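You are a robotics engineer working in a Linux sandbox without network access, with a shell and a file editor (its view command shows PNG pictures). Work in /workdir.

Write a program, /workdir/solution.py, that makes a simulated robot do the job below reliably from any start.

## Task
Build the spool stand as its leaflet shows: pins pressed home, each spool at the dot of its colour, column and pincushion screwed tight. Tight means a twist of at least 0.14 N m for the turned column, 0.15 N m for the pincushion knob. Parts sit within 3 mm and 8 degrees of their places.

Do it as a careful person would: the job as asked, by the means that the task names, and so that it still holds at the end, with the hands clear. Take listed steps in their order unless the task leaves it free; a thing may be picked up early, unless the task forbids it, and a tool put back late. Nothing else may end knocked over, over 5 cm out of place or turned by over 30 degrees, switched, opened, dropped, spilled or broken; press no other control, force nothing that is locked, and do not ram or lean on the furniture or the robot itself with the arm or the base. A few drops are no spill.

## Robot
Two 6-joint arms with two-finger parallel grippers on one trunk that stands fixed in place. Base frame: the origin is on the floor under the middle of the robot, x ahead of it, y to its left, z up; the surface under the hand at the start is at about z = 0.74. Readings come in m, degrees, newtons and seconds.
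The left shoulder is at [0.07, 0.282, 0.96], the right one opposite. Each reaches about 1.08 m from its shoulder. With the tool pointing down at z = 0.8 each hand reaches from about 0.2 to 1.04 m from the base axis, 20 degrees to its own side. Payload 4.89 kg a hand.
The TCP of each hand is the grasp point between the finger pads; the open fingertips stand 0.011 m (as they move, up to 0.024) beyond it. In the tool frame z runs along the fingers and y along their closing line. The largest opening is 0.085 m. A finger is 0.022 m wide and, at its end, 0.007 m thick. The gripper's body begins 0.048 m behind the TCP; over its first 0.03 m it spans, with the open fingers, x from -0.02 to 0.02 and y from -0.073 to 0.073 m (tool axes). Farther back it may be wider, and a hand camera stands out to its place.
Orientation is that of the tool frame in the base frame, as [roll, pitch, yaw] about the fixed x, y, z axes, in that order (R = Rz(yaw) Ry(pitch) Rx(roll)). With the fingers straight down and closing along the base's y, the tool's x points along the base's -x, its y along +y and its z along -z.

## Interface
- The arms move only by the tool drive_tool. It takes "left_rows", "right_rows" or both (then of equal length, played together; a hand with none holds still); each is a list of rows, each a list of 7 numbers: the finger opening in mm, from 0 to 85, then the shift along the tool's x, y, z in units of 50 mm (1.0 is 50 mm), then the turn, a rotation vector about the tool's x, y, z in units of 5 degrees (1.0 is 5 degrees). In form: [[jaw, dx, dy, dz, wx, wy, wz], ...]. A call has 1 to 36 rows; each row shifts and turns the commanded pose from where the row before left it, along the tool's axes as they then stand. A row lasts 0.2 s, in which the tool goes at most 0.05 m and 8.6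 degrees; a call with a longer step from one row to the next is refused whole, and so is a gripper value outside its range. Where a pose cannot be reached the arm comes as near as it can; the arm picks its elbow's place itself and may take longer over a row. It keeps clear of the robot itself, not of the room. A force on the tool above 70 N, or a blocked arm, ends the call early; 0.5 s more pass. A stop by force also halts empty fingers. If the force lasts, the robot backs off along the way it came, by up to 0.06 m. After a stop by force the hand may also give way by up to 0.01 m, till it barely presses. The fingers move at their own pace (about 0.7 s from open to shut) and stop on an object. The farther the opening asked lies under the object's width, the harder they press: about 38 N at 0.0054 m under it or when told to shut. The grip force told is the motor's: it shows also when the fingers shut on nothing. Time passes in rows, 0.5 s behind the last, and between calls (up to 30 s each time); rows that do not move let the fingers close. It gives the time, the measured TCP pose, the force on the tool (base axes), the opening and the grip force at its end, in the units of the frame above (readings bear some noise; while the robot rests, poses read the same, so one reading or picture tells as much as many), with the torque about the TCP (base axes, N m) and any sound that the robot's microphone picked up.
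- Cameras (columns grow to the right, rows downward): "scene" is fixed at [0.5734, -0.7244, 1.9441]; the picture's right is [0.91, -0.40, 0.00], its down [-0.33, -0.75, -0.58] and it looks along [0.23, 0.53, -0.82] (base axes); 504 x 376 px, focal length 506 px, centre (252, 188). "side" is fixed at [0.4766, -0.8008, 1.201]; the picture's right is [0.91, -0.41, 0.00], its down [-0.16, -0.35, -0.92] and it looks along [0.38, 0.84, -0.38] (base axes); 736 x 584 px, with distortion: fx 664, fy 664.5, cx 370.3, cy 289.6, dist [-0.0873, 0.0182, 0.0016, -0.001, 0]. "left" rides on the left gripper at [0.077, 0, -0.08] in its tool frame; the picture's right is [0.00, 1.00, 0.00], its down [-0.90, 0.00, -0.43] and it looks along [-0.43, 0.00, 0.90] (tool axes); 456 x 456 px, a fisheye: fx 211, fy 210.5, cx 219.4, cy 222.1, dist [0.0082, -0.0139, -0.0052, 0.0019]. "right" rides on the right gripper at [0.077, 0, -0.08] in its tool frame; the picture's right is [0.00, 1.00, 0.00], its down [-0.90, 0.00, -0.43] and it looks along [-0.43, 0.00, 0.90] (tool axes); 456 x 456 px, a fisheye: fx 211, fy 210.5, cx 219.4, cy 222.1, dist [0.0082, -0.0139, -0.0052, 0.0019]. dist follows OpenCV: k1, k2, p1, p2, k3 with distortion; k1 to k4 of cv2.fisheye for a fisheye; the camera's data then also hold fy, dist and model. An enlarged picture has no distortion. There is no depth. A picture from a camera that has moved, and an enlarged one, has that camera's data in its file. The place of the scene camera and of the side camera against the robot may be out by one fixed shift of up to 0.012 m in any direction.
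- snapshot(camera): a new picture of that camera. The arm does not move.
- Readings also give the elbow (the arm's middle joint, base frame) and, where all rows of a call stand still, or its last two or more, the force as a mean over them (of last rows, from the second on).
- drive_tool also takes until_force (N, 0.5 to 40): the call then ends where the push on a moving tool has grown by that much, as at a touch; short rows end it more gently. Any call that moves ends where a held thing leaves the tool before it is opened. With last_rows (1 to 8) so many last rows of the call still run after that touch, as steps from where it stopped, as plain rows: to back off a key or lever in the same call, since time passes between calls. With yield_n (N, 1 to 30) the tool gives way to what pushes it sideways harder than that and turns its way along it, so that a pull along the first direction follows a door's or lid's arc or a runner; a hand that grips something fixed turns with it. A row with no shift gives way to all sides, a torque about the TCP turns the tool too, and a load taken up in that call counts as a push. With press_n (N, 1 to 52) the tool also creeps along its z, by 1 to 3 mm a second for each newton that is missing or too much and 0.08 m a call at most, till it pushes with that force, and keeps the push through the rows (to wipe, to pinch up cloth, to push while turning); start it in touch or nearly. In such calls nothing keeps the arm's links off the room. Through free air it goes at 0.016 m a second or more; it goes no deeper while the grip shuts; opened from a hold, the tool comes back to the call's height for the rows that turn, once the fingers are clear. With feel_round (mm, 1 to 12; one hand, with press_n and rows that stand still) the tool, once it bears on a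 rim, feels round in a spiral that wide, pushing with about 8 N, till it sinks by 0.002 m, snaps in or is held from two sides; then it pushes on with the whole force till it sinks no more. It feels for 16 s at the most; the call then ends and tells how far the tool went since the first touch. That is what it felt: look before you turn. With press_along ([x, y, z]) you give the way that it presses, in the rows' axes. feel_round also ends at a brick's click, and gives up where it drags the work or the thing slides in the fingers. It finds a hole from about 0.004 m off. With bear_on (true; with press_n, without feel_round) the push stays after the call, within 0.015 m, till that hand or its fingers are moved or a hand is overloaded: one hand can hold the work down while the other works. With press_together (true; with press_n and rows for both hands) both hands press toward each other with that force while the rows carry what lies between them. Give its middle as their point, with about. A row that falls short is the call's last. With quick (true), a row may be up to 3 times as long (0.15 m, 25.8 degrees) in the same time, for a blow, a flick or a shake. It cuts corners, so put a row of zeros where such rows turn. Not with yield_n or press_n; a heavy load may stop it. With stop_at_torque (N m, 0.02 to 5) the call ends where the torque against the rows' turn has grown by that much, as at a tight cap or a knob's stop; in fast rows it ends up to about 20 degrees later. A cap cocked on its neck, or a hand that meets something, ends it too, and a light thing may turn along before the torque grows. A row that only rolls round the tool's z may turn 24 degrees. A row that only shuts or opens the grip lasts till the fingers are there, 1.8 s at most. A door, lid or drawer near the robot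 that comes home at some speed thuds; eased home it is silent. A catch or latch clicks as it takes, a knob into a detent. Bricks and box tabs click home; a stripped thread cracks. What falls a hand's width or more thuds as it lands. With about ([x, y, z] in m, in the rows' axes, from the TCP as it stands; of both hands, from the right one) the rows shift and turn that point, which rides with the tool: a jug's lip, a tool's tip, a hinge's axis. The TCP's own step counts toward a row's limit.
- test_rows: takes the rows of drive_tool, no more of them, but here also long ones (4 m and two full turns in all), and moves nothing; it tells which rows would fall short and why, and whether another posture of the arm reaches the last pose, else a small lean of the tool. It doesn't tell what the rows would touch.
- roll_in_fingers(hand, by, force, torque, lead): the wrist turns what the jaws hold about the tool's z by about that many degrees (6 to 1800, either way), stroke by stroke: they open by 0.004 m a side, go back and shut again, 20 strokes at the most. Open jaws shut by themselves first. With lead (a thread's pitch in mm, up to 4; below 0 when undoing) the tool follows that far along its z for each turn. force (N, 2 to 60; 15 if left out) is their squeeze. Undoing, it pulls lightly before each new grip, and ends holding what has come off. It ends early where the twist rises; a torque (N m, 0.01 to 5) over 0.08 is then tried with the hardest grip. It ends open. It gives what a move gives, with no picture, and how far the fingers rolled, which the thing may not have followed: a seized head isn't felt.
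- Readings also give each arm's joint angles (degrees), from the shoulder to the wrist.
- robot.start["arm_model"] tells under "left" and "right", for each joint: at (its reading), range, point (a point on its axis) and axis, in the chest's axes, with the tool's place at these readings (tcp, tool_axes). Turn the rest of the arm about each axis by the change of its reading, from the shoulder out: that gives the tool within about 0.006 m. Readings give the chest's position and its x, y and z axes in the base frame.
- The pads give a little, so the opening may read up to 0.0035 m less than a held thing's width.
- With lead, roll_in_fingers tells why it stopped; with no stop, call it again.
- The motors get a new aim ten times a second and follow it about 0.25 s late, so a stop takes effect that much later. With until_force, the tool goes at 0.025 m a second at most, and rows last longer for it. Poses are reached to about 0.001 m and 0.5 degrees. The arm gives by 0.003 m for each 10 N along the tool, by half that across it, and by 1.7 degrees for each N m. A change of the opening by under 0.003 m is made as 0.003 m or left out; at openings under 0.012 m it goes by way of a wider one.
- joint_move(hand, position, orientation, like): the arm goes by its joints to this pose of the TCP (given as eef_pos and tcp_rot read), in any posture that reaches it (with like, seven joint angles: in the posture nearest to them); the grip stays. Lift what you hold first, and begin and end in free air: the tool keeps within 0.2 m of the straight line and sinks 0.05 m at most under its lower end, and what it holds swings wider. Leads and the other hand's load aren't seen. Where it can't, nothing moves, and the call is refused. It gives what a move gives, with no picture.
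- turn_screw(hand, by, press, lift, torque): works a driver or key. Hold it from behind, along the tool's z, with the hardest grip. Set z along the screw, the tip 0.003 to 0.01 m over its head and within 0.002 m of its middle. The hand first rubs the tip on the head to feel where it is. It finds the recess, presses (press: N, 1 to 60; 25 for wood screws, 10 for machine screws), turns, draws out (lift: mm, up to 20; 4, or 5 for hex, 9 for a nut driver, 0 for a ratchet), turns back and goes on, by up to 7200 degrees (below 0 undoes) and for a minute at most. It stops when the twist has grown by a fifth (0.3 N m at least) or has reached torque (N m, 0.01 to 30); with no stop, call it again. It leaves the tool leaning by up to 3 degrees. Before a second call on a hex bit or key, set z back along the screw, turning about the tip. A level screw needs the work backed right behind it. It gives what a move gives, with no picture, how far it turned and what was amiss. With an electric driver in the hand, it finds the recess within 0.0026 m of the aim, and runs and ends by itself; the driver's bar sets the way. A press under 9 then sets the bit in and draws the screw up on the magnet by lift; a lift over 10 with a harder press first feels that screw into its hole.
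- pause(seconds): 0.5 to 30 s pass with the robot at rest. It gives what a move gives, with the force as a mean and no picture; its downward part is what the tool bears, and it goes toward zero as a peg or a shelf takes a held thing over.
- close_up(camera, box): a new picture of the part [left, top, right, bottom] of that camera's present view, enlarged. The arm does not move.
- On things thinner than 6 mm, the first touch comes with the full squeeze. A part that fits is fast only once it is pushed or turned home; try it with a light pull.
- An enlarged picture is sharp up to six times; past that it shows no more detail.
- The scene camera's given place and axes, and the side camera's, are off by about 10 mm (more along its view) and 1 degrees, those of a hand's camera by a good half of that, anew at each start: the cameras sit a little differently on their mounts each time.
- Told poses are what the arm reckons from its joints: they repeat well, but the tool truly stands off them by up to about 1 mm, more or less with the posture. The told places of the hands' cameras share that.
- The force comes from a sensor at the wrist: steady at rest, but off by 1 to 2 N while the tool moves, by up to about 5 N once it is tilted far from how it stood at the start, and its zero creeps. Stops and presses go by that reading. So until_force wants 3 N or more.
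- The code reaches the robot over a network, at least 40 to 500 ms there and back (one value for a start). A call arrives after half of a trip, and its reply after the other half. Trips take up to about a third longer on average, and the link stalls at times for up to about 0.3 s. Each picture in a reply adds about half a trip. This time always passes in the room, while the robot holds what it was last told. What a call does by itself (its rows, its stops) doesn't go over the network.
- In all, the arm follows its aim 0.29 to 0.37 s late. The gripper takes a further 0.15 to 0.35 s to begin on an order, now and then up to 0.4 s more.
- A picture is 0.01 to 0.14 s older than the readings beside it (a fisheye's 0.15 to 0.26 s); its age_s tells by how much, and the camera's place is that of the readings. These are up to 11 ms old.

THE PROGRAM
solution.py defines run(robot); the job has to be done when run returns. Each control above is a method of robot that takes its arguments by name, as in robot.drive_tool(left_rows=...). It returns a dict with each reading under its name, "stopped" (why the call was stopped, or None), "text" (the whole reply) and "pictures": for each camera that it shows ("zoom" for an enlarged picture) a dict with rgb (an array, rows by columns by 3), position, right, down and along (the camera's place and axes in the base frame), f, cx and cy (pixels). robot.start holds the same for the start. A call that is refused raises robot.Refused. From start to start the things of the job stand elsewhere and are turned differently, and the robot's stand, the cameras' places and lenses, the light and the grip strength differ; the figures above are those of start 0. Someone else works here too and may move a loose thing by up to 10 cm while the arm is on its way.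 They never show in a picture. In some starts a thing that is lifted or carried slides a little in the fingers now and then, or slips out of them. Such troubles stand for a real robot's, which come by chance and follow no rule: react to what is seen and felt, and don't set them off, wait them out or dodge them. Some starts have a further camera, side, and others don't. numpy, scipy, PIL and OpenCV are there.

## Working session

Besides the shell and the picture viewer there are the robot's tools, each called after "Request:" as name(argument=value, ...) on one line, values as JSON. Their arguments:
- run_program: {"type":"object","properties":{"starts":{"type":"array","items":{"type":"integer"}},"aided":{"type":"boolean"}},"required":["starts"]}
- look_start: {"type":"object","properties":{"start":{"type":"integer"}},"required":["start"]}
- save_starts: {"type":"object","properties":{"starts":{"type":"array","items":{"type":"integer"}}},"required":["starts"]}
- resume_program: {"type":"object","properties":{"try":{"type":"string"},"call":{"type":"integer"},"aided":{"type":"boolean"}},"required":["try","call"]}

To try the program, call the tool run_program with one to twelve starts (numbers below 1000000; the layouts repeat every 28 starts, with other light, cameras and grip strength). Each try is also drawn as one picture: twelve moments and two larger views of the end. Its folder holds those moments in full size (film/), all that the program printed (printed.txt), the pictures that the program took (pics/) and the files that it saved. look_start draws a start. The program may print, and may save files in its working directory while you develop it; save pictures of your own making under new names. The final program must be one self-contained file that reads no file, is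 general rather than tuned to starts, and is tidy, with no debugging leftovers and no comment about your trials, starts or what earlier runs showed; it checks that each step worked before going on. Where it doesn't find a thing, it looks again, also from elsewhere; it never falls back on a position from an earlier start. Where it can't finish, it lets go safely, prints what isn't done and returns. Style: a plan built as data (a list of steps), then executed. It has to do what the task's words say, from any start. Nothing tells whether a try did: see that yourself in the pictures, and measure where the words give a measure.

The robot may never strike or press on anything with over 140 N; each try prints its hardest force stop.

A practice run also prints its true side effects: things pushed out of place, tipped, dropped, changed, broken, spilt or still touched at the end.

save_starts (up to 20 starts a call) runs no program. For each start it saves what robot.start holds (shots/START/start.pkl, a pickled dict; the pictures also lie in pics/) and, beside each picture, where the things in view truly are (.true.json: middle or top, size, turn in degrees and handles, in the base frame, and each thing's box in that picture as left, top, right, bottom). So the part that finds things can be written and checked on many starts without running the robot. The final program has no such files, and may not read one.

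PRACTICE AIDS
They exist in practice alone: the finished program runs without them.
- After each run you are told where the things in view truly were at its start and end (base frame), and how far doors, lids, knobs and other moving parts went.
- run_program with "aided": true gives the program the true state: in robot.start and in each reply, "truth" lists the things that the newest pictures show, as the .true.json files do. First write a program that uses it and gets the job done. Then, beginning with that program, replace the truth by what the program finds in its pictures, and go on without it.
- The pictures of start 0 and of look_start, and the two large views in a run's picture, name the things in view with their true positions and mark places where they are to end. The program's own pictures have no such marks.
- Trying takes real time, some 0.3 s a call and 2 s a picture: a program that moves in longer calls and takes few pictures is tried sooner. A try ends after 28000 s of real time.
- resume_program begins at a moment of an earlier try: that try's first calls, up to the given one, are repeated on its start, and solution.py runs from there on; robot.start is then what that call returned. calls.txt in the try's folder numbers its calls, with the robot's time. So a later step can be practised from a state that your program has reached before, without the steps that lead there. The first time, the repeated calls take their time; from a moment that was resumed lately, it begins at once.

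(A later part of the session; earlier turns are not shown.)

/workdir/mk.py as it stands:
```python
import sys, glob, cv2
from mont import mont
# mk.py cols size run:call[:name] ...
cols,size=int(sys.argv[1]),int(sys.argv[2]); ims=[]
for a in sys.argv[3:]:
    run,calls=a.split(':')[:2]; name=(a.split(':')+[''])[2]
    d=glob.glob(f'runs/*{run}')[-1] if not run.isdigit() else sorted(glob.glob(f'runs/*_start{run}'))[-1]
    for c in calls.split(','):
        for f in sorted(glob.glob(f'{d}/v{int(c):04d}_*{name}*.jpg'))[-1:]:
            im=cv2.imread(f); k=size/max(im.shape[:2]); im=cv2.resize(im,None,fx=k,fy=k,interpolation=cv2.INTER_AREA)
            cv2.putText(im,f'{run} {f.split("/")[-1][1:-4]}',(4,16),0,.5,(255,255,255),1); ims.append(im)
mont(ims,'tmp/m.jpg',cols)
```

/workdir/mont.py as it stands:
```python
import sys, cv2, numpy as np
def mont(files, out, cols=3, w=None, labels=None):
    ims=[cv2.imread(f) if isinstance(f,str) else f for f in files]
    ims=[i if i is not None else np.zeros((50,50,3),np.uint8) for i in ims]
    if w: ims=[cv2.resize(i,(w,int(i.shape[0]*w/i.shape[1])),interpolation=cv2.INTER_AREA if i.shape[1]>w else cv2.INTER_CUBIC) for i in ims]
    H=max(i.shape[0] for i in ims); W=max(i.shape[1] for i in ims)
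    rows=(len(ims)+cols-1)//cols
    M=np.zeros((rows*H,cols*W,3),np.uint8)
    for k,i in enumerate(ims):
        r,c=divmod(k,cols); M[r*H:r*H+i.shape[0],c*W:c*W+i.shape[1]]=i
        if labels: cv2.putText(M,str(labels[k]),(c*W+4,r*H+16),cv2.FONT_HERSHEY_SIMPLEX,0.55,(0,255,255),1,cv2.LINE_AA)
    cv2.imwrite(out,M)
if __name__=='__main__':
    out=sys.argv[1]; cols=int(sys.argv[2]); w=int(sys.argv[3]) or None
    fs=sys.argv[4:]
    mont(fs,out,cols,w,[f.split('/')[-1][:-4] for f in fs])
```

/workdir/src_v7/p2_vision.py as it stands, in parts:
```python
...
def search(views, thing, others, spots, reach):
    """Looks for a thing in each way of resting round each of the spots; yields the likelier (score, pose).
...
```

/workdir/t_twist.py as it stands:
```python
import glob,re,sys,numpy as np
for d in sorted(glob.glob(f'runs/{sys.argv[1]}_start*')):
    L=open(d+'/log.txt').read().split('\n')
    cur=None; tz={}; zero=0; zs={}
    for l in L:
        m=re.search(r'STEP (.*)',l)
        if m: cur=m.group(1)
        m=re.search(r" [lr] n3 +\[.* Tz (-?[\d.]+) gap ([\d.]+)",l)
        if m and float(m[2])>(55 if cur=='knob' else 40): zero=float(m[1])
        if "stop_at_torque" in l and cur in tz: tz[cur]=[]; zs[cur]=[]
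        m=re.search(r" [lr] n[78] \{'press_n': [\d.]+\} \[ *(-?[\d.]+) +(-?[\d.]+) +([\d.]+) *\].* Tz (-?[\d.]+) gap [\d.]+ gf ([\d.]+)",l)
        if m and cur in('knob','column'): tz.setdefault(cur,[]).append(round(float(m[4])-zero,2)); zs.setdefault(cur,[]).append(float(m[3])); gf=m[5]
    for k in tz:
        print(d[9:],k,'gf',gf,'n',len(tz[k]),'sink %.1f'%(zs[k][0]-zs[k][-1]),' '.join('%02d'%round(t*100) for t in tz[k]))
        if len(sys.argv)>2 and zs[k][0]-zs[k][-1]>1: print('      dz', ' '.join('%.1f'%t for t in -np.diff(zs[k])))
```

```bash
cd /workdir && export OMP_NUM_THREADS=1 && python t_twist.py 025; for d in runs/025_start*; do echo "== $d"; grep -E "TROUBLE|EXCEPTION|aligned|meet the other|out of reach" $d/log.txt | cut -c1-200; done
```

```text
start610 column gf 30.9 n 14 sink 1.2 09 13 11 11 13 16 17 19 21 21 24 23 25 46
start610 knob gf 30.9 n 14 sink 1.9 06 07 10 11 09 11 14 16 14 04 13 18 24 27
start611 column gf 35.9 n 9 sink 0.2 17 19 21 24 25 25 27 24 60
start611 knob gf 35.9 n 7 sink 0.0 09 13 16 16 20 24 28
start612 column gf 24.4 n 13 sink -1.2 10 12 12 14 16 17 19 16 21 21 21 21 32
start612 knob gf 24.4 n 8 sink 0.3 09 11 13 16 18 21 24 25
start613 column gf 21.8 n 28 sink 6.0 09 14 16 17 16 15 10 07 10 17 12 19 21 22 22 22 21 29 22 21 21 15 14 12 -2 11 17 26
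start613 knob gf 21.8 n 8 sink 0.4 10 11 12 14 18 20 22 26
start614 column gf 20.1 n 27 sink 6.3 18 20 19 18 07 15 13 08 11 16 21 19 20 22 26 26 20 21 16 16 12 10 11 11 18 17 30
start614 knob gf 20.1 n 17 sink 5.0 07 07 10 10 12 10 13 06 11 13 16 12 16 18 24 23 25
start615 column gf 26.1 n 17 sink 1.3 12 15 16 18 22 23 20 23 24 25 25 27 22 18 17 22 26
start615 knob gf 26.1 n 16 sink 2.9 05 08 09 10 10 13 16 17 16 15 09 11 18 20 22 26
start616 column gf 42.4 n 12 sink -0.2 11 13 16 17 19 20 21 22 23 23 23 47
start616 knob gf 42.4 n 9 sink 0.1 06 06 07 09 11 13 16 21 25
start617 column gf 32.7 n 9 sink 0.0 22 23 25 24 28 28 27 29 40
start617 knob gf 32.7 n 6 sink 0.1 07 09 12 15 20 25
start618 column gf 33.8 n 10 sink 0.1 13 15 16 19 19 20 24 24 24 31
start618 knob gf 33.8 n 12 sink 0.6 07 09 09 11 11 13 12 19 21 20 24 28
start619 column gf 37.0 n 7 sink 0.2 24 24 24 23 23 27 30
start619 knob gf 37.0 n 11 sink 0.2 07 07 08 10 07 13 14 17 19 22 27
start620 column gf 29.5 n 9 sink 0.5 17 17 20 20 20 21 20 20 34
start620 knob gf 29.5 n 9 sink 0.2 06 06 08 11 14 15 18 18 26
start621 column gf 20.2 n 12 sink -0.5 14 16 15 19 17 20 24 26 22 26 24 31
start621 knob gf 20.2 n 14 sink 1.8 11 08 14 12 11 15 18 19 21 15 15 21 21 26
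== runs/025_start610
[168 495s] TROUBLE the pin 1 slipped out of the fingers
[196 546s] TROUBLE the pin 1 slipped out of the fingers
[253 660s] TROUBLE the pin 1 slipped out of the fingers
[523 1220s] TROUBLE the deck is not on its seat
[670 1556s]  aligned -0.8
== runs/025_start611
[494 1309s]  aligned -0.1
== runs/025_start612
[451 1128s]  aligned 0.1
== runs/025_start613
[465 1175s]  aligned -0.6
== runs/025_start614
[75 239s] TROUBLE the column slipped out of the fingers
[239 598s] TROUBLE the pin 2 is not on its seat
[553 1309s]  aligned -0.1
== runs/025_start615
[73 235s] TROUBLE the fingers touched something beside the column
[258 704s] TROUBLE the pin 4 slipped out of the fingers
[321 827s] TROUBLE the pin 4 slipped out of the fingers
[602 1504s]  aligned -0.2
== runs/025_start616
[459 1166s]  aligned 1.8
== runs/025_start617
[446 1107s]  aligned -0.8
== runs/025_start618
[69 225s] TROUBLE the column is not where it was
[484 1263s]  aligned 0.0
== runs/025_start619
[456 1211s]  aligned -0.5
== runs/025_start620
[275 701s] TROUBLE the fingers missed the yellow spool
[399 1020s] TROUBLE the knob slipped out of the fingers
[511 1312s]  aligned 0.1
== runs/025_start621
[443 1272s]  aligned 0.5
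```

View /workdir/runs/025_start610/film.png

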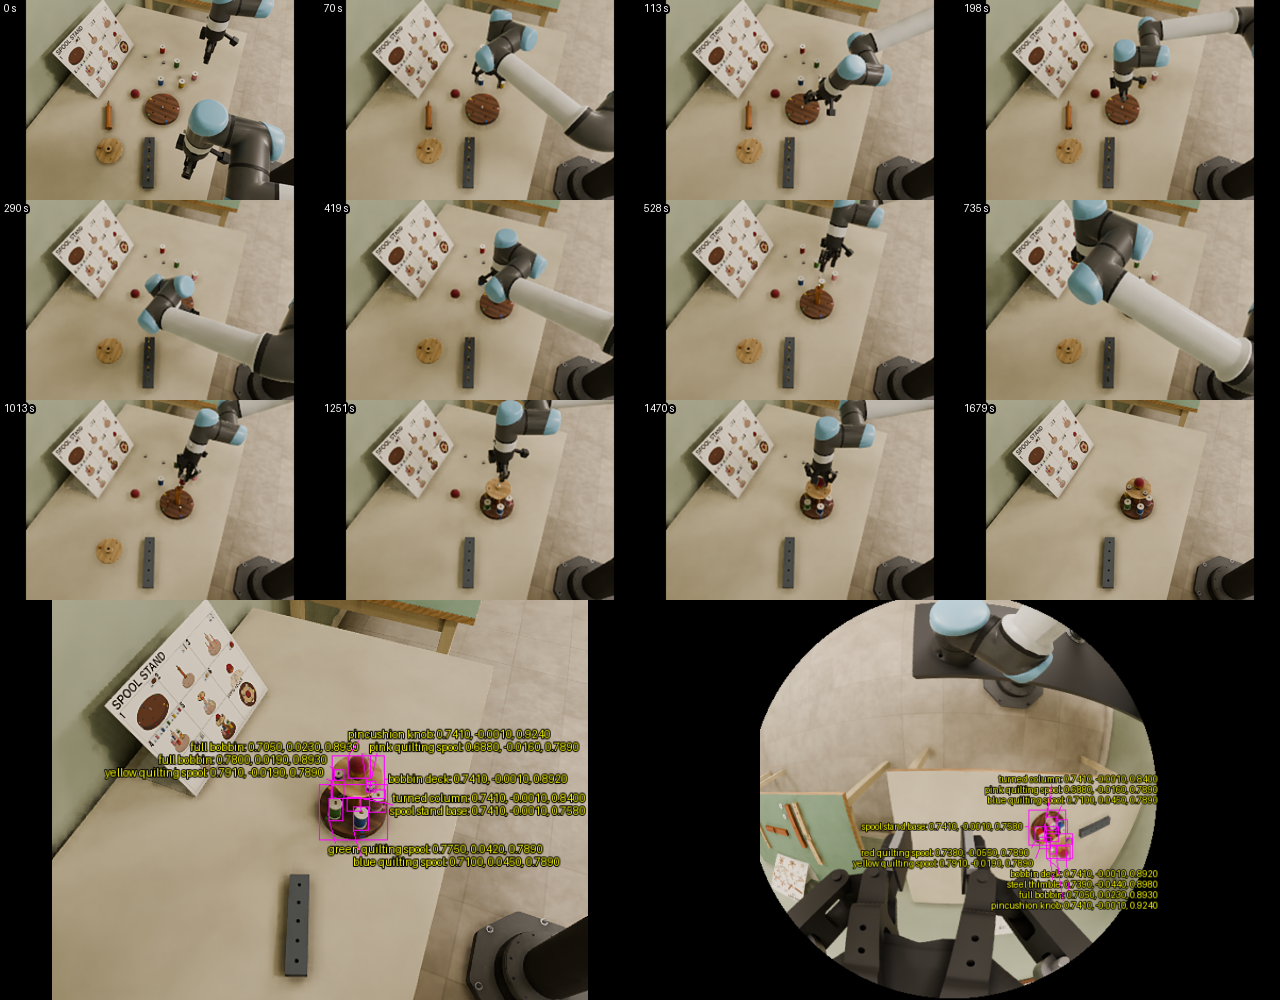

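```bash
cd /workdir && W=190 ./lg 025_start610 505 560 | grep -v recognise | head -70; echo ======; W=190 ./lg 025_start614 224 262 | grep -v recognise | head -50
```

```text
[506 1186s] settle deck score 0.67 moved [0.4 1. 0.2] at [939. 331.9 752.7] 
[507 1189s] l n3 [939.1 332.6 845.5] roll 3.5 F [-0.3 -0.5 0.7] Tz -0.02 gap 44.1 
[508 1193s] l n16 {until_force: 5} [939. 332.4 775.4] roll 3.6 F [-0.2 0.1 0.6] Tz -0.01 gap 44.1 
[509 1194s] l n1 [939. 332.4 775.6] roll 3.7 F [-0.1 0.1 0.6] Tz -0.02 gap 30.0 
[510 1196s] l n5 [939. 332.5 805.3] roll 3.7 F [-0.5 -0.5 0.2] Tz -0.04 gap 30.0 
[512 1201s] fit deck in hand share 0.58 moved [0.1 0.2 0.7] turned [ 0.1 -0.1 -0.9] at [741.4 0.4 962.3] 
[513 1201s] fit base share 0.92 moved [-0.5 0.7 0.2] turned [ 0. 0. -0.1] at [740.3 1.2 751.9] 
[514 1208s] l n3 [740.9 1.1 971.9] roll -71.3 F [ 0.1 -0.1 -0.4] Tz 0.0 gap 30.0 
[515 1209s] l n3 [740.9 1.1 971.9] roll -71.3 F [ 0.2 -0.1 -0.2] Tz 0.0 gap 30.0 
[516 1214s] l n23 {until_force: 4} [741.1 0.7 915.9] roll -71.3 F [0. 0.5 1.1] Tz -0.01 gap 30.0 STOP21 force
[516 1214s] left -0.5
[516 1214s] release deck at [740.3 1.2 879.9]
[517 1216s] l n1 [741.1 0.6 915.8] roll -71.3 F [0.1 0.4 0.6] Tz -0.01 gap 44.1 
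[519 1218s] fit base share 0.87 moved [0.1 0.2 0.2] turned [0. 0. 0.1] at [740.5 1.4 752. ] 
[520 1218s] fit deck share 0.81 moved [ 0.9 -0.1 -0.6] turned [0.2 0.1 3.2] at [741.4 1.3 892.3] 
[521 1220s] l n4 [ 740.9 0.7 1016.1] roll -71.3 F [-0.3 0.1 0.6] Tz -0.01 gap 44.1 
[522 1220s] fit base share 0.87 moved [-0.2 -0.1 0.2] turned [ 0. 0. -0.] at [740.2 1.3 752.2] 
[523 1220s] fit deck share 0.82 moved [ 0.8 -0.1 -0.9] turned [0.2 0.1 3.2] at [741.1 1.1 892.2] 
[523 1220s] TROUBLE the deck is not on its seat
[523 1220s] PREPARE
[525 1228s] l n1 [ 467.3 279.2 1179.3] roll 1.0 F [-0. -1.1 1.4] Tz 0.08 gap 85.3 
[534 1238s] r n1 [ 468.3 -279.3 1180.7] roll 1.0 F [-0.5 -0.2 -0.8] Tz 0.04 gap 85.3 
[540 1238s] fit base share 0.82 moved [-0.5 -0.8 0. ] turned [0. 0. 0.] at [739.7 0.5 752.2] 
[540 1238s] STEP deck
[540 1238s] take deck right slant 0 for rest [739.7 0.5 880.2]
[542 1249s] fit base share 0.96 moved [ 1. -0. 0.1] turned [ 0. 0. -0.] at [740.8 0.4 752.3] 
[543 1251s] r n3 [740.9 0.9 986.2] roll -8.7 F [-1.1 -0.2 0.2] Tz 0.0 gap 44.3 
[544 1256s] r n17 {until_force: 5} [741.4 -0.1 915.4] roll -8.8 F [-1. -0.5 -0.3] Tz 0.01 gap 44.3 
[545 1257s] r n1 [741.2 0.1 915.6] roll -8.8 F [-1.4 -0.1 -0.2] Tz 0.02 gap 29.6 
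[546 1259s] r n5 [741. -0.3 944.6] roll -8.8 F [-0.6 -0.1 -1.4] Tz -0.02 gap 29.6 
[548 1261s] fit deck in hand share 0.86 moved [ 0.3 -0.1 0.3] turned [-0.1 0.1 0.5] at [740.6 -0.6 963.6] 
[549 1261s] fit base share 0.95 moved [-0.2 0.3 -0. ] turned [ 0. 0. -0.] at [740.6 0.7 752.3] 
[550 1268s] r n3 [740.2 0.2 972.1] roll -5.9 F [-1.1 0.1 -1.2] Tz -0.01 gap 29.6 
[551 1269s] r n3 [740.2 0.2 972. ] roll -5.9 F [-1.4 -0. -1.2] Tz -0.01 gap 29.6 
[552 1274s] r n23 {until_force: 4} [740.4 0.4 915.6] roll -5.9 F [-0.6 -0.4 0.8] Tz 0.02 gap 29.6 STOP22 force
[552 1274s] left -1.2
[552 1274s] release deck at [740.6 0.7 880.3]
[553 1276s] r n3 [740.6 0.3 916.4] roll -5.9 F [-0.4 -0. -0.9] Tz 0.01 gap 29.6 
[554 1277s] r n1 [740.7 0.4 916.5] roll -5.9 F [-0.5 -0.1 -0.5] Tz 0.01 gap 44.3 
[556 1279s] fit base share 0.94 moved [ 0.3 -0.2 -0. ] turned [0. 0. 0.] at [740.9 0.5 752.3] 
[557 1279s] fit deck share 0.81 moved [ 0.2 -0.3 -1.1] turned [ 0.1 -0.2 -0.5] at [741.1 0.2 892.1] 
[557 1279s] STEP knob
[557 1279s] take knob right slant -30 for stand [610. 120. 740.]
[559 1287s] settle knob score 0.80 moved [-2.6 -0.3 0.7] at [957. 20.4 758.5] 
[560 1289s] r n3 [953.6 15.6 830. ] roll -42.7 F [ 0.1 -0.1 0.5] Tz 0.0 gap 61.5 
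======
[224 580s] r n6 [689.4 -24.5 850.9] roll -6.0 F [ 0.4 0.4 -0.3] Tz -0.03 gap 6.0 
[224 580s] caught False [-0.5 -0.2 0.2]
[224 580s] left 31.9
[226 582s] fit pin 2 in hand share 0.67 moved [-0.1 -0.1 0. ] turned [-0.1 0.5 0.1] at [692.4 -23.1 853.6] 
[227 582s] fit base share 0.84 moved [0.4 0. 0.2] turned [ 0. 0. -0.1] at [740.7 1.6 752. ] 
[228 586s] r n5 [689. -23.9 853. ] roll -5.9 F [ 0.3 0.3 -0. ] Tz -0.01 gap 6.0 
[229 587s] r n3 [689. -23.9 853. ] roll -5.9 F [0.1 0.3 0.1] Tz -0.01 gap 6.0 
[230 589s] r n16 {until_force: 4} [688.9 -23.9 845.7] roll -5.9 F [0.5 0.4 0.8] Tz 0.0 gap 6.0 STOP5 force
[230 589s] left 26.6
[231 591s] r n6 [689. -24.1 850.5] roll -5.9 F [ 0.2 0.5 -1.3] Tz -0.07 gap 6.0 
[232 592s] r n3 [689. -23.9 845.8] roll -5.9 F [0.6 0.1 0.8] Tz -0.02 gap 6.0 
[232 592s] caught True [ 0.5 -0.2 0.6]
[232 592s] release pin 2 at [692.4 -22.3 750. ]
[233 593s] r n1 [689. -24. 845.8] roll -5.9 F [0.7 0.1 0.3] Tz -0.03 gap 23.9 
[235 595s] fit base share 0.86 moved [-0.2 -0.2 0. ] turned [0. 0. 0.1] at [740.6 1.4 752. ] 
[236 595s] fit pin 2 share 0.24 moved [0. 0. 0.] turned [0. 0. 0.] at [692.3 -22.6 785. ] 
[237 598s] r n4 [688.5 -24.1 945.5] roll -5.9 F [ 0.4 -0.1 0. ] Tz -0.03 gap 23.9 
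[238 598s] fit base share 0.88 moved [-0.1 -0. 0. ] turned [0. 0. 0.] at [740.4 1.4 752.1] 
[239 598s] fit pin 2 share 0.18 moved [0. 0. 0.] turned [0. 0. 0.] at [692.2 -22.6 785.1] 
[239 598s] TROUBLE the pin 2 is not on its seat
[239 598s] PREPARE
[250 617s] r n1 [ 488.4 -285. 1179.8] roll 0.2 F [0.5 0.2 0.1] Tz -0.03 gap 85.1 
[256 617s] fit base share 0.86 moved [-0.5 -0.6 0. ] turned [0. 0. 0.] at [739.9 0.8 752.1] 
[258 630s] settle pin 2 score 0.00 moved [0. 0. 0.] at [706.6 232.1 780.4] 
[258 630s] settle pin 2 score 0.00 moved [0. 0. 0.] at [685.3 198.3 780.4] 
[258 630s] settle pin 2 score 0.67 moved [ 3.1 3.8 -0.6] at [605.5 -67.6 742.2] 
[258 630s] settle pin 2 score 0.67 moved [ 2.1 3.8 -0.6] at [605.5 -67.6 742.1] 
[258 630s] STEP pin 2
[258 630s] take pin 2 right slant 45 for press [691.7 -23.2 750.1]
[260 639s] settle pin 2 score 0.68 moved [ 0.8 0.6 -0. ] at [606.2 -66.8 742.1] 
[261 641s] r n3 [569.9 -84.6 835.9] roll -5.7 F [0.1 1. 0.1] Tz -0.11 gap 16.8 
[262 645s] r n17 {until_force: 5} [569.8 -84.8 765.8] roll -5.7 F [ 0.8 0.2 -0.2] Tz -0.01 gap 16.8 
```

```bash
cd /workdir && W=190 ./lg 025_start615 66 100 | grep -v "recognise [^c]" | head -30; echo =====; W=190 ./lg 025_start620 268 300 | grep -v "recognise [^y]" | head -30; echo ====; W=190 ./lg 025_start618 66 95 | grep -v "recognise [^c]" | head -20
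```

```text
[67 210s] settle base score 0.71 moved [-0.2 -0. -0.2] at [719.8 29.8 751.8] 
[67 210s] STEP column
[67 210s] take column left slant -90 for stand [ 710.2 -150.9 755.3]
[70 228s] settle column score 0.62 moved [-0.8 -0.3 -0. ] at [928.4 155.5 755.2] 
[71 230s] l n3 [907.7 178.5 835.2] roll -39.3 F [ 0.3 -0.2 0.3] Tz 0.0 gap 36.4 
[72 233s] l n17 {until_force: 5} [907.9 178.5 794.7] roll -39.3 F [-0.1 0. 1.7] Tz 0.02 gap 36.7 STOP11 force
[73 235s] l n4 [907.7 178.5 824.7] roll -39.3 F [ 0. -0.1 -0.2] Tz -0.01 gap 36.4 
[73 235s] TROUBLE the fingers touched something beside the column
[73 235s] PREPARE
[75 242s] l n1 [ 466.5 241.2 1179.6] roll 7.3 F [ 0.6 0.4 -0. ] Tz -0.01 gap 85.0 
[84 253s] r n1 [ 467.6 -239.7 1180.1] roll 7.5 F [-2. 3. -1.3] Tz -0.22 gap 85.0 
[93 283s] settle column score 0.77 moved [ 2.4 1.7 -0.5] at [855.3 164.4 754.9] 
[93 283s] settle column score 0.77 moved [-12.2 13.6 -0.5] at [855.3 164.4 754.9] 
[93 283s] settle column score 0.42 moved [-124.2 -15.2 0.3] at [826.4 163.4 755.6] 
[93 283s] settle column score 0.20 moved [-10.4 -1.2 -0.2] at [815.6 141.7 815.8] 
[93 283s] settle column score 0.29 moved [-0.1 8.5 0.1] at [791.7 157.8 816.1] 
[93 283s] settle column score 0.77 moved [-135.4 3.2 -0.5] at [855.3 164.4 754.9] 
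[93 283s] recognise column 1.00 [855.3 164.4 754.9] tipped 90 
[93 283s] STEP column
[93 283s] take column left slant -90 for stand [ 710.2 -150.9 755.3]
[95 299s] settle column score 0.68 moved [-0. 0. 0.2] at [855.2 164.3 755. ] 
[96 301s] l n3 [870.4 164.4 834.6] roll 9.3 F [ 0.5 -0.5 0.1] Tz 0.0 gap 37.1 
[97 305s] l n16 {until_force: 5} [870.2 164.2 764. ] roll 9.3 F [ 0.2 0. -0.2] Tz 0.02 gap 37.1 
[98 306s] l n1 [870.3 164.2 764.5] roll 9.3 F [0.2 0.1 0.4] Tz 0.01 gap 25.2 
[99 308s] l n5 [869.9 164.5 794.2] roll 9.3 F [ 0.2 -0. -0.9] Tz 0.0 gap 25.2 
=====
[268 684s] fit base share 0.90 moved [ 0.1 0.2 -0.1] turned [0. 0. 0.] at [681.6 -35.6 752. ] 
[269 684s] fit red spool share 0.94 moved [-0.2 -0.4 0.4] turned [ 0. 0.1 -0. ] at [657.1 -84.1 789.2] 
[269 684s] STEP yellow spool
[269 684s] take yellow spool right slant -15 for rest [719.8 -73.6 764. ]
[271 691s] settle yellow spool score 0.69 moved [0.2 0. 0.1] at [ 660. -219.7 764.8] 
[272 693s] r n3 [ 658.9 -219.9 864.4] roll 6.7 F [ 0.8 -0.2 0.7] Tz 0.0 gap 46.0 
[273 697s] r n16 {until_force: 5} [ 659. -219.8 794.9] roll 6.7 F [0.4 0.2 1.3] Tz -0.02 gap 46.0 
[274 699s] r n1 [ 659. -219.8 794.9] roll 6.7 F [0.2 0.1 1.3] Tz -0.02 gap 0.0 
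[275 701s] r n1 [ 659. -219.7 795. ] roll 6.7 F [0.2 0.1 1.3] Tz 0.0 gap 46.0 
[275 701s] TROUBLE the fingers missed the yellow spool
[275 701s] PREPARE
[278 712s] l n1 [ 467.2 240.1 1179.7] roll 7.5 F [-1. 1. 1.9] Tz -0.05 gap 85.2 
[287 724s] r n1 [ 466.4 -240.8 1179.4] roll 7.4 F [-0.3 0.1 0.8] Tz 0.01 gap 84.8 
[293 724s] fit base share 0.82 moved [-0.1 -0.1 0.1] turned [0. 0. 0.1] at [681.5 -35.7 752.1] 
[295 741s] settle yellow spool score 0.72 moved [0.6 1.9 0.1] at [ 648.1 -282.3 764.9] 
[295 741s] settle yellow spool score 0.72 moved [-3.6 2.7 0.1] at [ 648.1 -282.3 764.9] 
[295 741s] recognise yellow spool 1.00 [ 648.1 -282.3 764.9] tipped 0 
[295 741s] STEP yellow spool
[295 741s] take yellow spool right slant -15 for rest [719.8 -73.6 764.1]
[297 750s] settle yellow spool score 0.73 moved [0.2 0.1 0.1] at [ 648.3 -282.2 765. ] 
[298 752s] r n3 [ 647.4 -282.6 865. ] roll 0.3 F [ 0.3 -0.8 0.9] Tz 0.03 gap 46.0 
[299 756s] r n16 {until_force: 5} [ 647.1 -282.2 795.1] roll 0.3 F [-0.3 0.2 1.1] Tz -0.01 gap 46.0 
[300 758s] r n1 [ 647.1 -282.2 795.2] roll 0.3 F [-0.4 0.2 1.1] Tz 0.0 gap 32.0 
====
[67 216s] settle base score 0.73 moved [-0.2 -0.4 -0.2] at [740.7 -0.1 751.8] 
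[67 216s] STEP column
[67 216s] take column right slant 45 for stand [ 610. -120. 740.]
[69 225s] settle column score 0.19 moved [-142. -17.9 0.1] at [942.5 128.7 755.3] 
[69 225s] TROUBLE the column is not where it was
[69 225s] PREPARE
[71 236s] r n6 [ 359. -439.5 1299.6] roll -30.2 F [ 0.3 -0.1 0.3] Tz -0.01 gap 36.8 
[81 251s] r n1 [ 467.6 -238.9 1180.6] roll 8.0 F [-0.5 -2.2 0.7] Tz 0.11 gap 84.8 
[90 280s] settle column score 0.51 moved [13.5 -5.3 -0. ] at [980. 128. 755.3] 
[90 280s] settle column score 0.28 moved [-3.6 3.2 -0.2] at [957.4 151.1 815.8] 
[90 280s] settle column score 0.50 moved [-87.6 83.9 -0.1] at [1010.5 107.7 755.2] 
[90 280s] recognise column 1.00 [980. 128. 755.3] tipped 90 
[90 280s] STEP column
[90 280s] take column left slant 45 for stand [ 610. -120. 740.]
[92 297s] settle column score 0.55 moved [-1.6 1.6 0.4] at [978.3 129.4 755.7] 
[93 299s] l n3 [1001.7 114.2 825.9] roll -20.7 F [ 0.1 -0.8 2.2] Tz 0.11 gap 36.8 
[94 300s] l n3 [1001.7 114.2 826. ] roll -20.7 F [ 0.3 -0.7 2.1] Tz 0.1 gap 36.8 
[95 304s] l n14 {until_force: 5} [1001.7 114.1 766.4] roll -20.7 F [ 0.1 -0.7 2.1] Tz 0.14 gap 36.8 
```

```bash
cd /workdir && W=190 ./lg 025_start614 205 226 | grep -v recognise | head -50; python mk.py 3 480 025_start614:216,226,227,235,236,239 2>&1 | tail -2; ls runs/025_start614 | grep -E "^v02(1|2|3)"
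```

```text
[205 545s] r n8 {press_n: 17.04} [703.3 40.3 813.3] roll 43.5 F [-0.3 -1.7 12.1] Tz -0.03 gap 6.0 {heard: snap}
[205 545s] release pin 1 at [702.8 39.9 750. ]
[206 546s] r n3 [703.2 40.5 813.3] roll 43.6 F [ 2.6 -2.1 5.8] Tz -0.01 gap 6.0 
[207 548s] r n3 [703.2 40.5 813.3] roll 43.6 F [ 3. -1.8 2.8] Tz -0.01 gap 6.0 
[208 549s] r n1 [702.3 40.7 812.4] roll 43.6 F [ 1.8 -0.7 1.7] Tz -0.03 gap 23.9 
[210 551s] fit base share 0.83 moved [-0.1 0.2 0.1] turned [ 0. 0. -0.1] at [740.5 1.6 752.1] 
[211 551s] fit pin 1 share 0.93 moved [ 0.1 0.4 -0.8] turned [-0.2 0.3 0. ] at [702.9 40.5 784.3] 
[211 551s] STEP pin 2
[211 551s] take pin 2 right slant -15 for press [692.3 -22.4 750.1]
[213 559s] fit rack share 1.00 moved [-0.6 -0.3 0.1] turned [ 0. 0. -0.1] at [664.3 165.9 752.4] 
[214 561s] r n3 [686.3 199.2 881.6] roll -22.5 F [ 0.5 -1. -0.3] Tz 0.02 gap 23.9 
[215 565s] r n17 {until_force: 5} [685.4 197.7 811.7] roll -22.5 F [ 0.4 -0. -0.6] Tz 0.0 gap 23.9 
[216 566s] r n1 [685.4 197.7 811.8] roll -23.0 F [ 0. 0.4 -0.5] Tz -0.03 gap 6.0 
[217 568s] r n5 [685.6 197.9 841.9] roll -23.0 F [-0.2 0. -0.5] Tz -0.04 gap 6.0 
[219 572s] fit pin 2 in hand share 0.68 moved [4.7 0.3 1.7] turned [-0. 9.8 0.6] at [688.6 -24.7 831.3] 
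[220 572s] fit base share 0.84 moved [-0.2 -0. -0.3] turned [ 0. 0. -0.] at [740.3 1.6 751.8] 
[221 576s] r n4 [689.1 -24.7 852.8] roll -6.0 F [0.5 0.5 0. ] Tz -0.04 gap 6.0 
[222 577s] r n3 [689.1 -24.7 852.8] roll -6.0 F [ 0.9 0.6 -0.5] Tz -0.04 gap 6.0 
[223 578s] r n16 {until_force: 4} [689.8 -24.5 845.8] roll -6.0 F [ 0.1 -0.2 1.4] Tz -0.03 gap 6.0 STOP5 force
[223 578s] left 26.8
[224 580s] r n6 [689.4 -24.5 850.9] roll -6.0 F [ 0.4 0.4 -0.3] Tz -0.03 gap 6.0 
[224 580s] caught False [-0.5 -0.2 0.2]
[224 580s] left 31.9
[226 582s] fit pin 2 in hand share 0.67 moved [-0.1 -0.1 0. ] turned [-0.1 0.5 0.1] at [692.4 -23.1 853.6] 
v0210_fit_base.jpg
v0211_fit_pin1.jpg
v0213_fit_rack.jpg
v0219_fit_pin2.jpg
v0220_fit_base.jpg
v0226_fit_pin2.jpg
v0227_fit_base.jpg
v0235_fit_base.jpg
v0236_fit_pin2.jpg
v0238_fit_base.jpg
v0239_fit_pin2.jpg
```

```bash
cd /workdir && python - <<'E'
import cv2,numpy as np
ims=[cv2.resize(cv2.imread(f'runs/025_start614/{n}.jpg'),(640,640),interpolation=cv2.INTER_AREA) for n in ('v0219_fit_pin2','v0226_fit_pin2','v0227_fit_base')]
cv2.imwrite('tmp/m.jpg',np.hstack(ims),[1,92])
E
```

```text
(no output)
```

View /workdir/tmp/m.jpg

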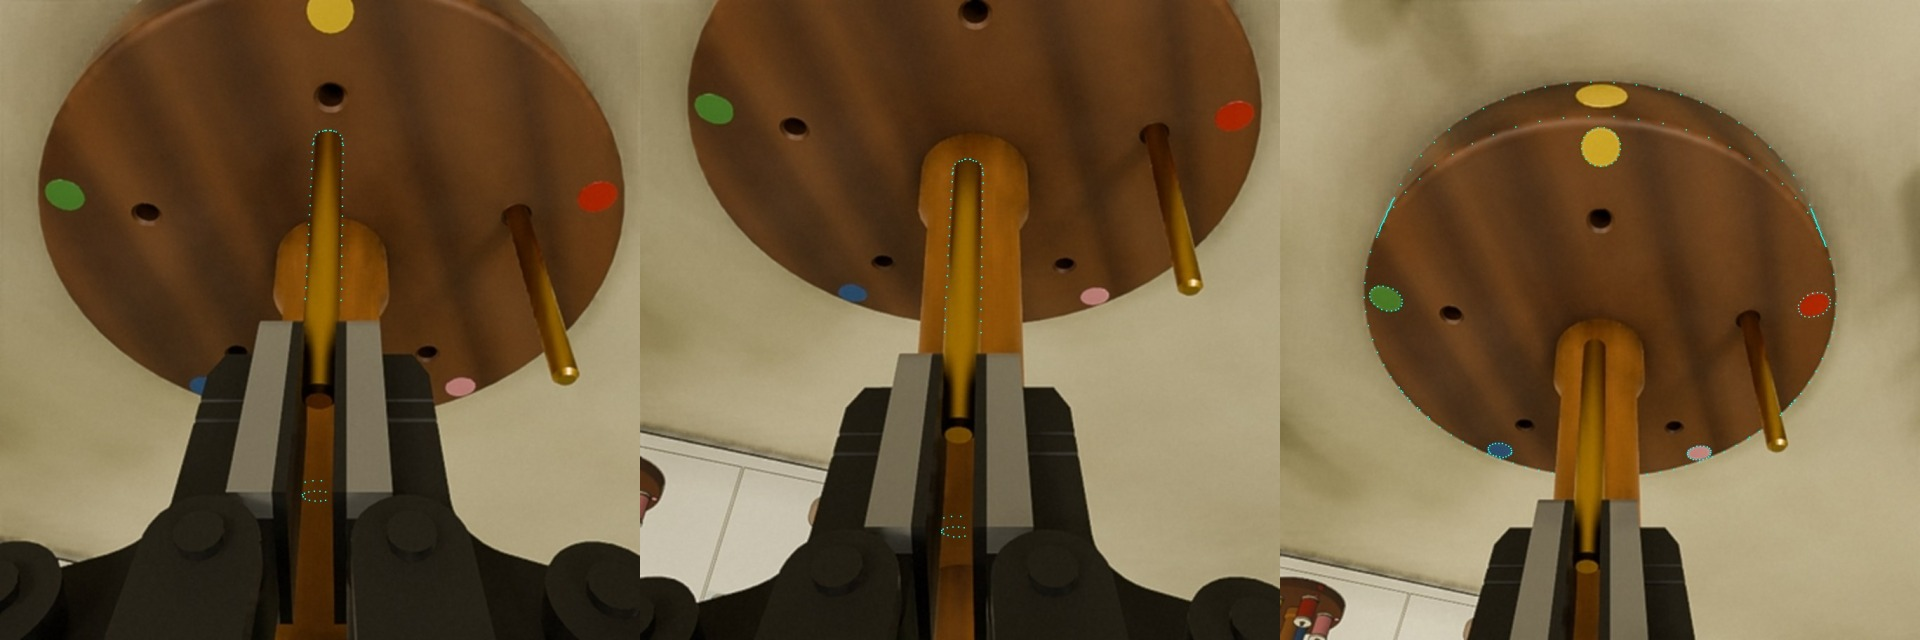

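```bash
cd /workdir && for f in runs/01[2-9]_start*/log.txt runs/02*_start*/log.txt; do awk -v f=${f:5:12} '/ left /{left=$NF} / n6 /{l=$0} /STEP/{s=$4" "$5} /caught/{split(l,a,"F "); split(a[2],b,"]"); print f, $1, s, $4, "left", left, b[1]}' $f; done | cut -c1-150; echo; grep -h "in hand" runs/01[5-9]_start*/log.txt runs/02*_start*/log.txt | python -c "
import sys,re,numpy as np
for l in sys.stdin:
    m=re.search(r'fit (.*) in hand share (\S+) moved \[(.*?)\] turned \[(.*?)\]',l); d=np.array(m[3].split(),float); w=np.array(m[4].split(),float)
    if np.linalg.norm(d)>2.5 or np.linalg.norm(w)>4: print(l.strip()[:170])
"
```

```text
019_start606 [255 pin 4 True left 37.8 [-0.5  0.  -0.6
019_start606 [305 pin 4 False left 10.4 [-0.   0.4 -0.5
019_start608 [200 pin 2 False left 25.2 [ 0.5  0.2 -0.5
019_start608 [215 pin 2 False left 19.1 [ 0.7  0.  -0.6
025_start610 [235 pin 1 False left -0.6 [-1.4  0.1  1.7
025_start610 [245 pin 1 False left -6.8 [-0.7  0.6  1.3
025_start614 [224 pin 2 False left 26.8 [ 0.4  0.4 -0.3
025_start614 [232 pin 2 True left 26.6 [ 0.2  0.5 -1.3
025_start615 [314 pin 4 False left -17.2 [-0.3 -0.5 -0.3

[112 322s]   fit column in hand share 0.83 moved [-2.9 -0.   3. ] turned [-0.1  0.3 -0.1] at [609.9 150.2 847. ] truth-est [ 1.1 -0.2 -0. ]
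[90 268s]   fit column in hand share 0.70 moved [-2.2 -0.3  1.4] turned [-0.1 -0.5 -0.2] at [610.8 -90.  846.7] truth-est [0.2 0.  1.3]
[68 189s]   fit column in hand share 0.65 moved [-2.2 -0.5  1.2] turned [-0.1 -0.8 -0.3] at [610.6 149.8 848.6] truth-est [-0.6  0.2  1.4]
[323 785s]   fit pink spool in hand share 0.73 moved [1.3 0.2 2.2] turned [-0.   2.5  0. ] at [600.9  93.2 877.4]
[77 266s]   fit column in hand share 0.75 moved [-4.7 -0.3  3.9] turned [-0.1  0.2 -0.1] at [610.7 149.3 845.8]
[92 306s]   fit column in hand share 0.88 moved [-4.9 -0.1  4.3] turned [-0.1 -0.2 -0.1] at [ 610.4 -149.9  845.3]
[291 711s]   fit pin 4 in hand share 0.74 moved [-3.1 -0.3 -3.2] turned [ 0.6 -3.2  0.3] at [671.6  16.4 838.6]
[307 746s]   fit pin 4 in hand share 0.83 moved [-0.3  0.1 -3.3] turned [ 0.   3.3 -0.4] at [670.6  14.8 857.1]
[121 400s]   fit column in hand share 0.82 moved [-2.6 -0.4  2.2] turned [-0.2  0.1 -0.3] at [ 609.9 -180.6  846.7]
[202 519s]   fit pin 2 in hand share 0.62 moved [ 4.1 -0.   9.3] turned [ 0.   2.5 -0.1] at [694.7 122.2 844.3]
[409 1018s]   fit deck in hand share 0.80 moved [ 1.2 -0.1  4.4] turned [0.2 0.  1.2] at [640.8 130.9 958.3]
[81 206s]   fit column in hand share 0.89 moved [-2.7 -0.2  0.5] turned [-0.1 -2.3 -0.3] at [ 637.4 -149.9  789.7] truth-est [0.6 0.9 0.3] tilt 88
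[95 250s]   fit column in hand share 0.85 moved [-2.8  0.   2.2] turned [0.  0.3 0. ] at [ 609.1 -150.5  847.6] truth-est [0.9 0.5 0.4]
[90 290s]   fit column in hand share 0.84 moved [-4.6 -0.1  4.2] turned [-0.1  0.1 -0.1] at [610.2 149.1 844.9]
[247 646s]   fit pin 1 in hand share 0.50 moved [ 1.6 -0.  -3.1] turned [ 0.2 -4.3 -0.6] at [739.4 -54.4 827.5]
[219 572s]   fit pin 2 in hand share 0.68 moved [4.7 0.3 1.7] turned [-0.   9.8  0.6] at [688.6 -24.7 831.3]
[399 1042s]   fit knob in hand share 0.66 moved [-1.5 -0.8 -4. ] turned [-0.1 -3.   0.1] at [743.5  -1.4 973.3]
[212 620s]   fit pin 4 in hand share 0.74 moved [3.3 0.  8.9] turned [ 0.  1. -0.] at [774.9  50.2 824.8]
[336 953s]   fit deck in hand share 0.76 moved [0.7 0.1 5.5] turned [-0.6 -0.8 -1.3] at [739.4  10.3 958.3]
```

```bash
cd /workdir && W=170 ./lg 025_start610 216 256 | grep -v recognise | head -70; echo =====; W=170 ./lg 025_start615 278 322 | grep -v recognise | head -70
```

```text
[217 581s] settle pin 1 score 0.00 moved [0. 0. 0.] at [785.1 240.3 780.3] 
[217 581s] settle pin 1 score 0.54 moved [-1.5 0.7 -0.7] at [764.8 -45.6 766.3] 
[217 581s] STEP pin 1
[217 581s] take pin 1 right slant 45 for press [736.9 -54.1 750.2]
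[219 590s] settle pin 1 score 0.44 moved [7.4 4.2 0. ] at [772.2 -41.3 766.3] 
[220 592s] r n3 [738.9 -63.1 849. ] roll -14.2 F [0.6 0.9 0.2] Tz 0.0 gap 17.2 
[221 593s] r n3 [738.9 -63.1 849.1] roll -14.2 F [0.4 0.7 0.2] Tz -0.02 gap 17.2 
[222 596s] r n14 {until_force: 5} [738.9 -63. 789.8] roll -14.2 F [-0.6 0.3 0.3] Tz -0.03 gap 17.2 
[223 598s] r n1 [738.9 -63. 789.8] roll -14.2 F [-0.7 0.3 0.5] Tz -0.01 gap 6.1 
[224 600s] r n5 [738.9 -63.3 819.9] roll -14.2 F [-0.5 0.3 -0.5] Tz -0.04 gap 6.1 
[226 606s] fit pin 1 in hand share 0.61 moved [ 0.8 -1.3 0.7] turned [-0.1 0.7 0. ] at [736.2 -54.1 835.1] 
[227 606s] fit base share 1.00 moved [ 1.2 -0.2 -0.3] turned [0. 0. 0.1] at [740.6 -0.4 751.9] 
[228 609s] r n4 [756.1 -70.9 858.7] roll 44.3 F [-0.9 0.3 1.4] Tz -0.1 gap 6.1 
[229 610s] r n3 [756. -70.9 858.7] roll 44.3 F [-1.1 0.4 1.4] Tz -0.1 gap 6.1 
[230 613s] r n16 {until_force: 4} [756.1 -71.4 830.3] roll 44.2 F [-0.8 0.4 2.4] Tz -0.06 gap 6.1 STOP12 force
[230 613s] left 5.8
[231 616s] r n8 {press_n: 8.38} [756.7 -71.3 830.1] roll 44.1 F [-1.3 0.2 7.5] Tz -0.05 gap 6.1 
[231 616s] left 5.7
[232 618s] r n8 {press_n: 17.38} [757.6 -71.4 829.5] roll 43.9 F [-1.2 0.5 15.8] Tz -0.02 gap 6.1 
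[233 620s] r n8 {press_n: 22.38} [757.4 -71.7 823.6] roll 43.7 F [-1.4 0.5 18.1] Tz -0.08 gap 6.1 
[233 620s] left -0.6
[234 622s] r n3 [756.5 -72.1 823.9] roll 44.0 F [-1.1 0. 2.9] Tz -0.07 gap 6.1 
[235 624s] r n6 [756.7 -71.8 828.6] roll 44.0 F [-1.4 0.1 1.7] Tz -0.15 gap 6.1 
[235 624s] caught False [-0.2 -0.2 0.3]
[235 624s] left 4.1
[237 627s] fit pin 1 in hand share 0.63 moved [ 1.2 -0.2 1.2] turned [0.4 0.2 0. ] at [737.4 -53.8 853.8] 
[238 627s] fit base share 0.96 moved [-0.3 0.1 -0. ] turned [0. 0. 0.] at [740.4 -0.4 751.9] 
[239 630s] r n5 [756.6 -72.6 859.1] roll 44.5 F [-1. 0. 1.4] Tz -0.12 gap 6.1 
[240 632s] r n3 [756.6 -72.6 859.1] roll 44.5 F [-1.2 0. 1.5] Tz -0.13 gap 6.1 
[241 635s] r n16 {until_force: 4} [756.5 -72.1 823.8] roll 44.1 F [-2.1 -0.3 3. ] Tz -0.19 gap 6.1 STOP15 force
[241 635s] left -0.8
[242 638s] r n8 {press_n: 17.49} [757.5 -72.2 823.3] roll 43.7 F [-2.1 -0.7 15.5] Tz -0.2 gap 6.1 
[243 640s] r n8 {press_n: 22.49} [757.3 -72.3 817.6] roll 43.6 F [-1.8 -0.2 18.3] Tz -0.17 gap 6.1 
[243 640s] left -6.8
[244 642s] r n3 [757.1 -72.2 817.8] roll 44.0 F [-0.9 1.1 2.9] Tz -0.01 gap 6.1 
[245 644s] r n6 [757. -71.9 822.8] roll 44.0 F [-0.7 0.6 1.3] Tz -0.04 gap 6.1 
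[245 644s] caught False [ 0.6 0.6 -0.2]
[245 644s] left -1.7
[247 646s] fit pin 1 in hand share 0.50 moved [ 1.6 -0. -3.1] turned [ 0.2 -4.3 -0.6] at [739.4 -54.4 827.5] 
[248 646s] fit base share 1.00 moved [ 0.1 -0.1 0. ] turned [ 0. 0. -0.] at [740.4 -0.4 751.9] 
[249 649s] r n3 [757.6 -73.7 852.9] roll 41.8 F [-1.4 0.5 1.4] Tz -0.1 gap 6.1 
[250 650s] r n3 [757.6 -73.6 853. ] roll 41.8 F [-0.9 0.5 1.4] Tz -0.1 gap 6.1 
[251 654s] r n16 {until_force: 4} [757.4 -73.8 814.2] roll 41.7 F [-1.4 -0.2 3.9] Tz -0.09 gap 6.1 STOP16 force
[251 654s] left -5.1
[252 657s] r n8 {press_n: 17.4} [758.4 -74.3 807.7] roll 41.2 F [-2.7 -0.1 11.8] Tz -0.15 gap 6.1 
[253 660s] r n8 {press_n: 22.4} [756.8 -73.4 793.5] roll 41.7 F [-2.3 0. 15.7] Tz -0.19 gap 0.0 STOP8 the held thing left the tool; the commanded pose is now the measured
[253 660s] TROUBLE the pin 1 slipped out of the fingers
[253 660s] PREPARE
[254 661s] r n1 [756.8 -73.4 793.6] roll 41.7 F [-2. 0.5 2.5] Tz -0.16 gap 19.9 
=====
[279 739s] settle pin 4 score 0.00 moved [0. 0. 0.] at [794.4 237. 780.7] 
[279 739s] settle pin 4 score 0.00 moved [0. 0. 0.] at [786.4 276.2 780.7] 
[279 739s] settle pin 4 score 0.00 moved [0. 0. 0.] at [778.4 315.4 780.7] 
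[279 739s] settle pin 4 score 0.00 moved [0. 0. 0.] at [770.5 354.6 780.7] 
[279 739s] settle pin 4 score 0.47 moved [-0.6 6.8 -0.3] at [718.5 129. 766.4] 
[297 772s] settle pin 4 score 0.00 moved [0. 0. 0.] at [794.4 237. 780.7] 
[297 772s] settle pin 4 score 0.00 moved [0. 0. 0.] at [786.4 276.2 780.7] 
[297 772s] settle pin 4 score 0.00 moved [0. 0. 0.] at [778.4 315.4 780.7] 
[297 772s] settle pin 4 score 0.00 moved [0. 0. 0.] at [770.5 354.6 780.7] 
[297 772s] settle pin 4 score 0.47 moved [-1. 9.3 -0. ] at [727.4 124.7 742.7] 
[297 772s] settle pin 4 score 0.57 moved [-0.8 8.3 0.4] at [717.7 128. 767.2] 
[297 772s] STEP pin 4
[297 772s] take pin 4 left slant 45 for press [695.4 77. 750. ]
[299 779s] settle pin 4 score 0.50 moved [-6.1 -2.6 0.1] at [724.5 123.2 742.8] 
[300 781s] l n3 [711.7 161. 836.7] roll -62.7 F [-0.2 -0.1 0.3] Tz 0.07 gap 17.3 
[301 785s] l n16 {until_force: 5} [712.6 160.8 766.7] roll -70.7 F [-0.1 0. 0.3] Tz 0.06 gap 17.3 
[302 787s] l n1 [712.5 160.8 766.7] roll -70.7 F [-0.2 0. 0.4] Tz 0.04 gap 6.1 
[303 788s] l n5 [712.4 161.1 796.8] roll -70.7 F [-0.2 0.3 -0.1] Tz 0.02 gap 6.1 
[305 795s] fit pin 4 in hand share 0.36 moved [ 0.7 0. -0. ] turned [ 0. -0. -0.] at [695.1 76.4 834.5] 
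[306 795s] fit base share 1.00 moved [-1.3 -0.3 -0.4] turned [0. 0. 0.] at [721.1 30.1 751.7] 
[307 798s] l n4 [706.3 97.7 858.3] roll 54.7 F [-0.6 -0.3 0. ] Tz 0.13 gap 6.1 
[308 799s] l n3 [706.2 97.7 858.3] roll 54.7 F [-0.7 -0.3 0.2] Tz 0.07 gap 6.1 
[309 802s] l n16 {until_force: 4} [705.7 96.7 829.7] roll 54.8 F [-0.5 -0.2 -0.1] Tz 0.07 gap 6.1 STOP13 force
[309 802s] left 5.7
[310 805s] l n8 {press_n: 7.16} [705.9 95.8 827.9] roll 54.6 F [-2.2 -2.8 5.9] Tz 0.05 gap 6.1 
[310 805s] left 4.1
[311 807s] l n8 {press_n: 16.16} [705.2 95.1 821.7] roll 54.6 F [-5.2 -5.6 10.9] Tz 0.15 gap 6.1 
[312 810s] l n8 {press_n: 21.16} [706. 95.4 806.7] roll 54.8 F [-4.9 -5.3 9.9] Tz 0.12 gap 6.1 
[312 810s] left -17.2
[313 811s] l n3 [707. 97.6 807.6] roll 54.7 F [-0.6 -0.4 -0. ] Tz 0.08 gap 6.1 
[314 813s] l n6 [706.7 97.5 812.4] roll 54.7 F [-0.3 -0.5 -0.3] Tz 0.05 gap 6.1 
[314 813s] caught False [ 0.4 -0.1 -0.5]
[314 813s] left -11.6
[316 816s] fit pin 4 in hand share 0.34 moved [ 0. 0.6 -0. ] turned [ 0. 0. -0.] at [693.7 76.6 853.6] 
[317 816s] fit base share 0.98 moved [ 0.1 0.4 -0. ] turned [ 0. 0. -0.3] at [721.3 30.5 751.6] 
[318 820s] l n5 [706.7 97.9 858.6] roll 54.6 F [-0.3 -0.2 -0.5] Tz 0.1 gap 6.1 
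[319 821s] l n3 [706.7 97.9 858.7] roll 54.6 F [-0.3 -0.2 -0.3] Tz 0.07 gap 6.1 
[320 825s] l n16 {until_force: 4} [707.4 97.6 819. ] roll 54.6 F [-0.6 -0.7 0.1] Tz 0.04 gap 6.1 
[320 825s] left -5.0
[321 827s] l n8 {press_n: 15.69} [706.9 97.9 791.6] roll 54.6 F [-0.2 -0.5 -0.1] Tz 0.08 gap 0.0 STOP7 the held thing left the tool; the commanded pose is now the measure
[321 827s] TROUBLE the pin 4 slipped out of the fingers
[321 827s] PREPARE
[322 829s] l n1 [707. 97.8 791.8] roll 54.6 F [-0.3 -0.2 -0.3] Tz 0.09 gap 20.2 
```

```bash
cd /workdir && python - <<'E'
import cv2,numpy as np
L=['610/v0217_set_pin1','610/v0219_set_pin1','610/v0226_fit_pin1','610/v0247_fit_pin1','615/v0297_set_pin4','615/v0299_set_pin4','615/v0305_fit_pin4','615/v0316_fit_pin4']
ims=[]
for n in L:
    im=cv2.resize(cv2.imread(f'runs/025_start{n}.jpg'),(490,490),interpolation=cv2.INTER_AREA); cv2.putText(im,n,(5,18),0,.6,(0,0,255),2); ims.append(im)
cv2.imwrite('tmp/m.jpg',np.vstack([np.hstack(ims[:4]),np.hstack(ims[4:])]),[1,92])
E
```

```text
(no output)
```

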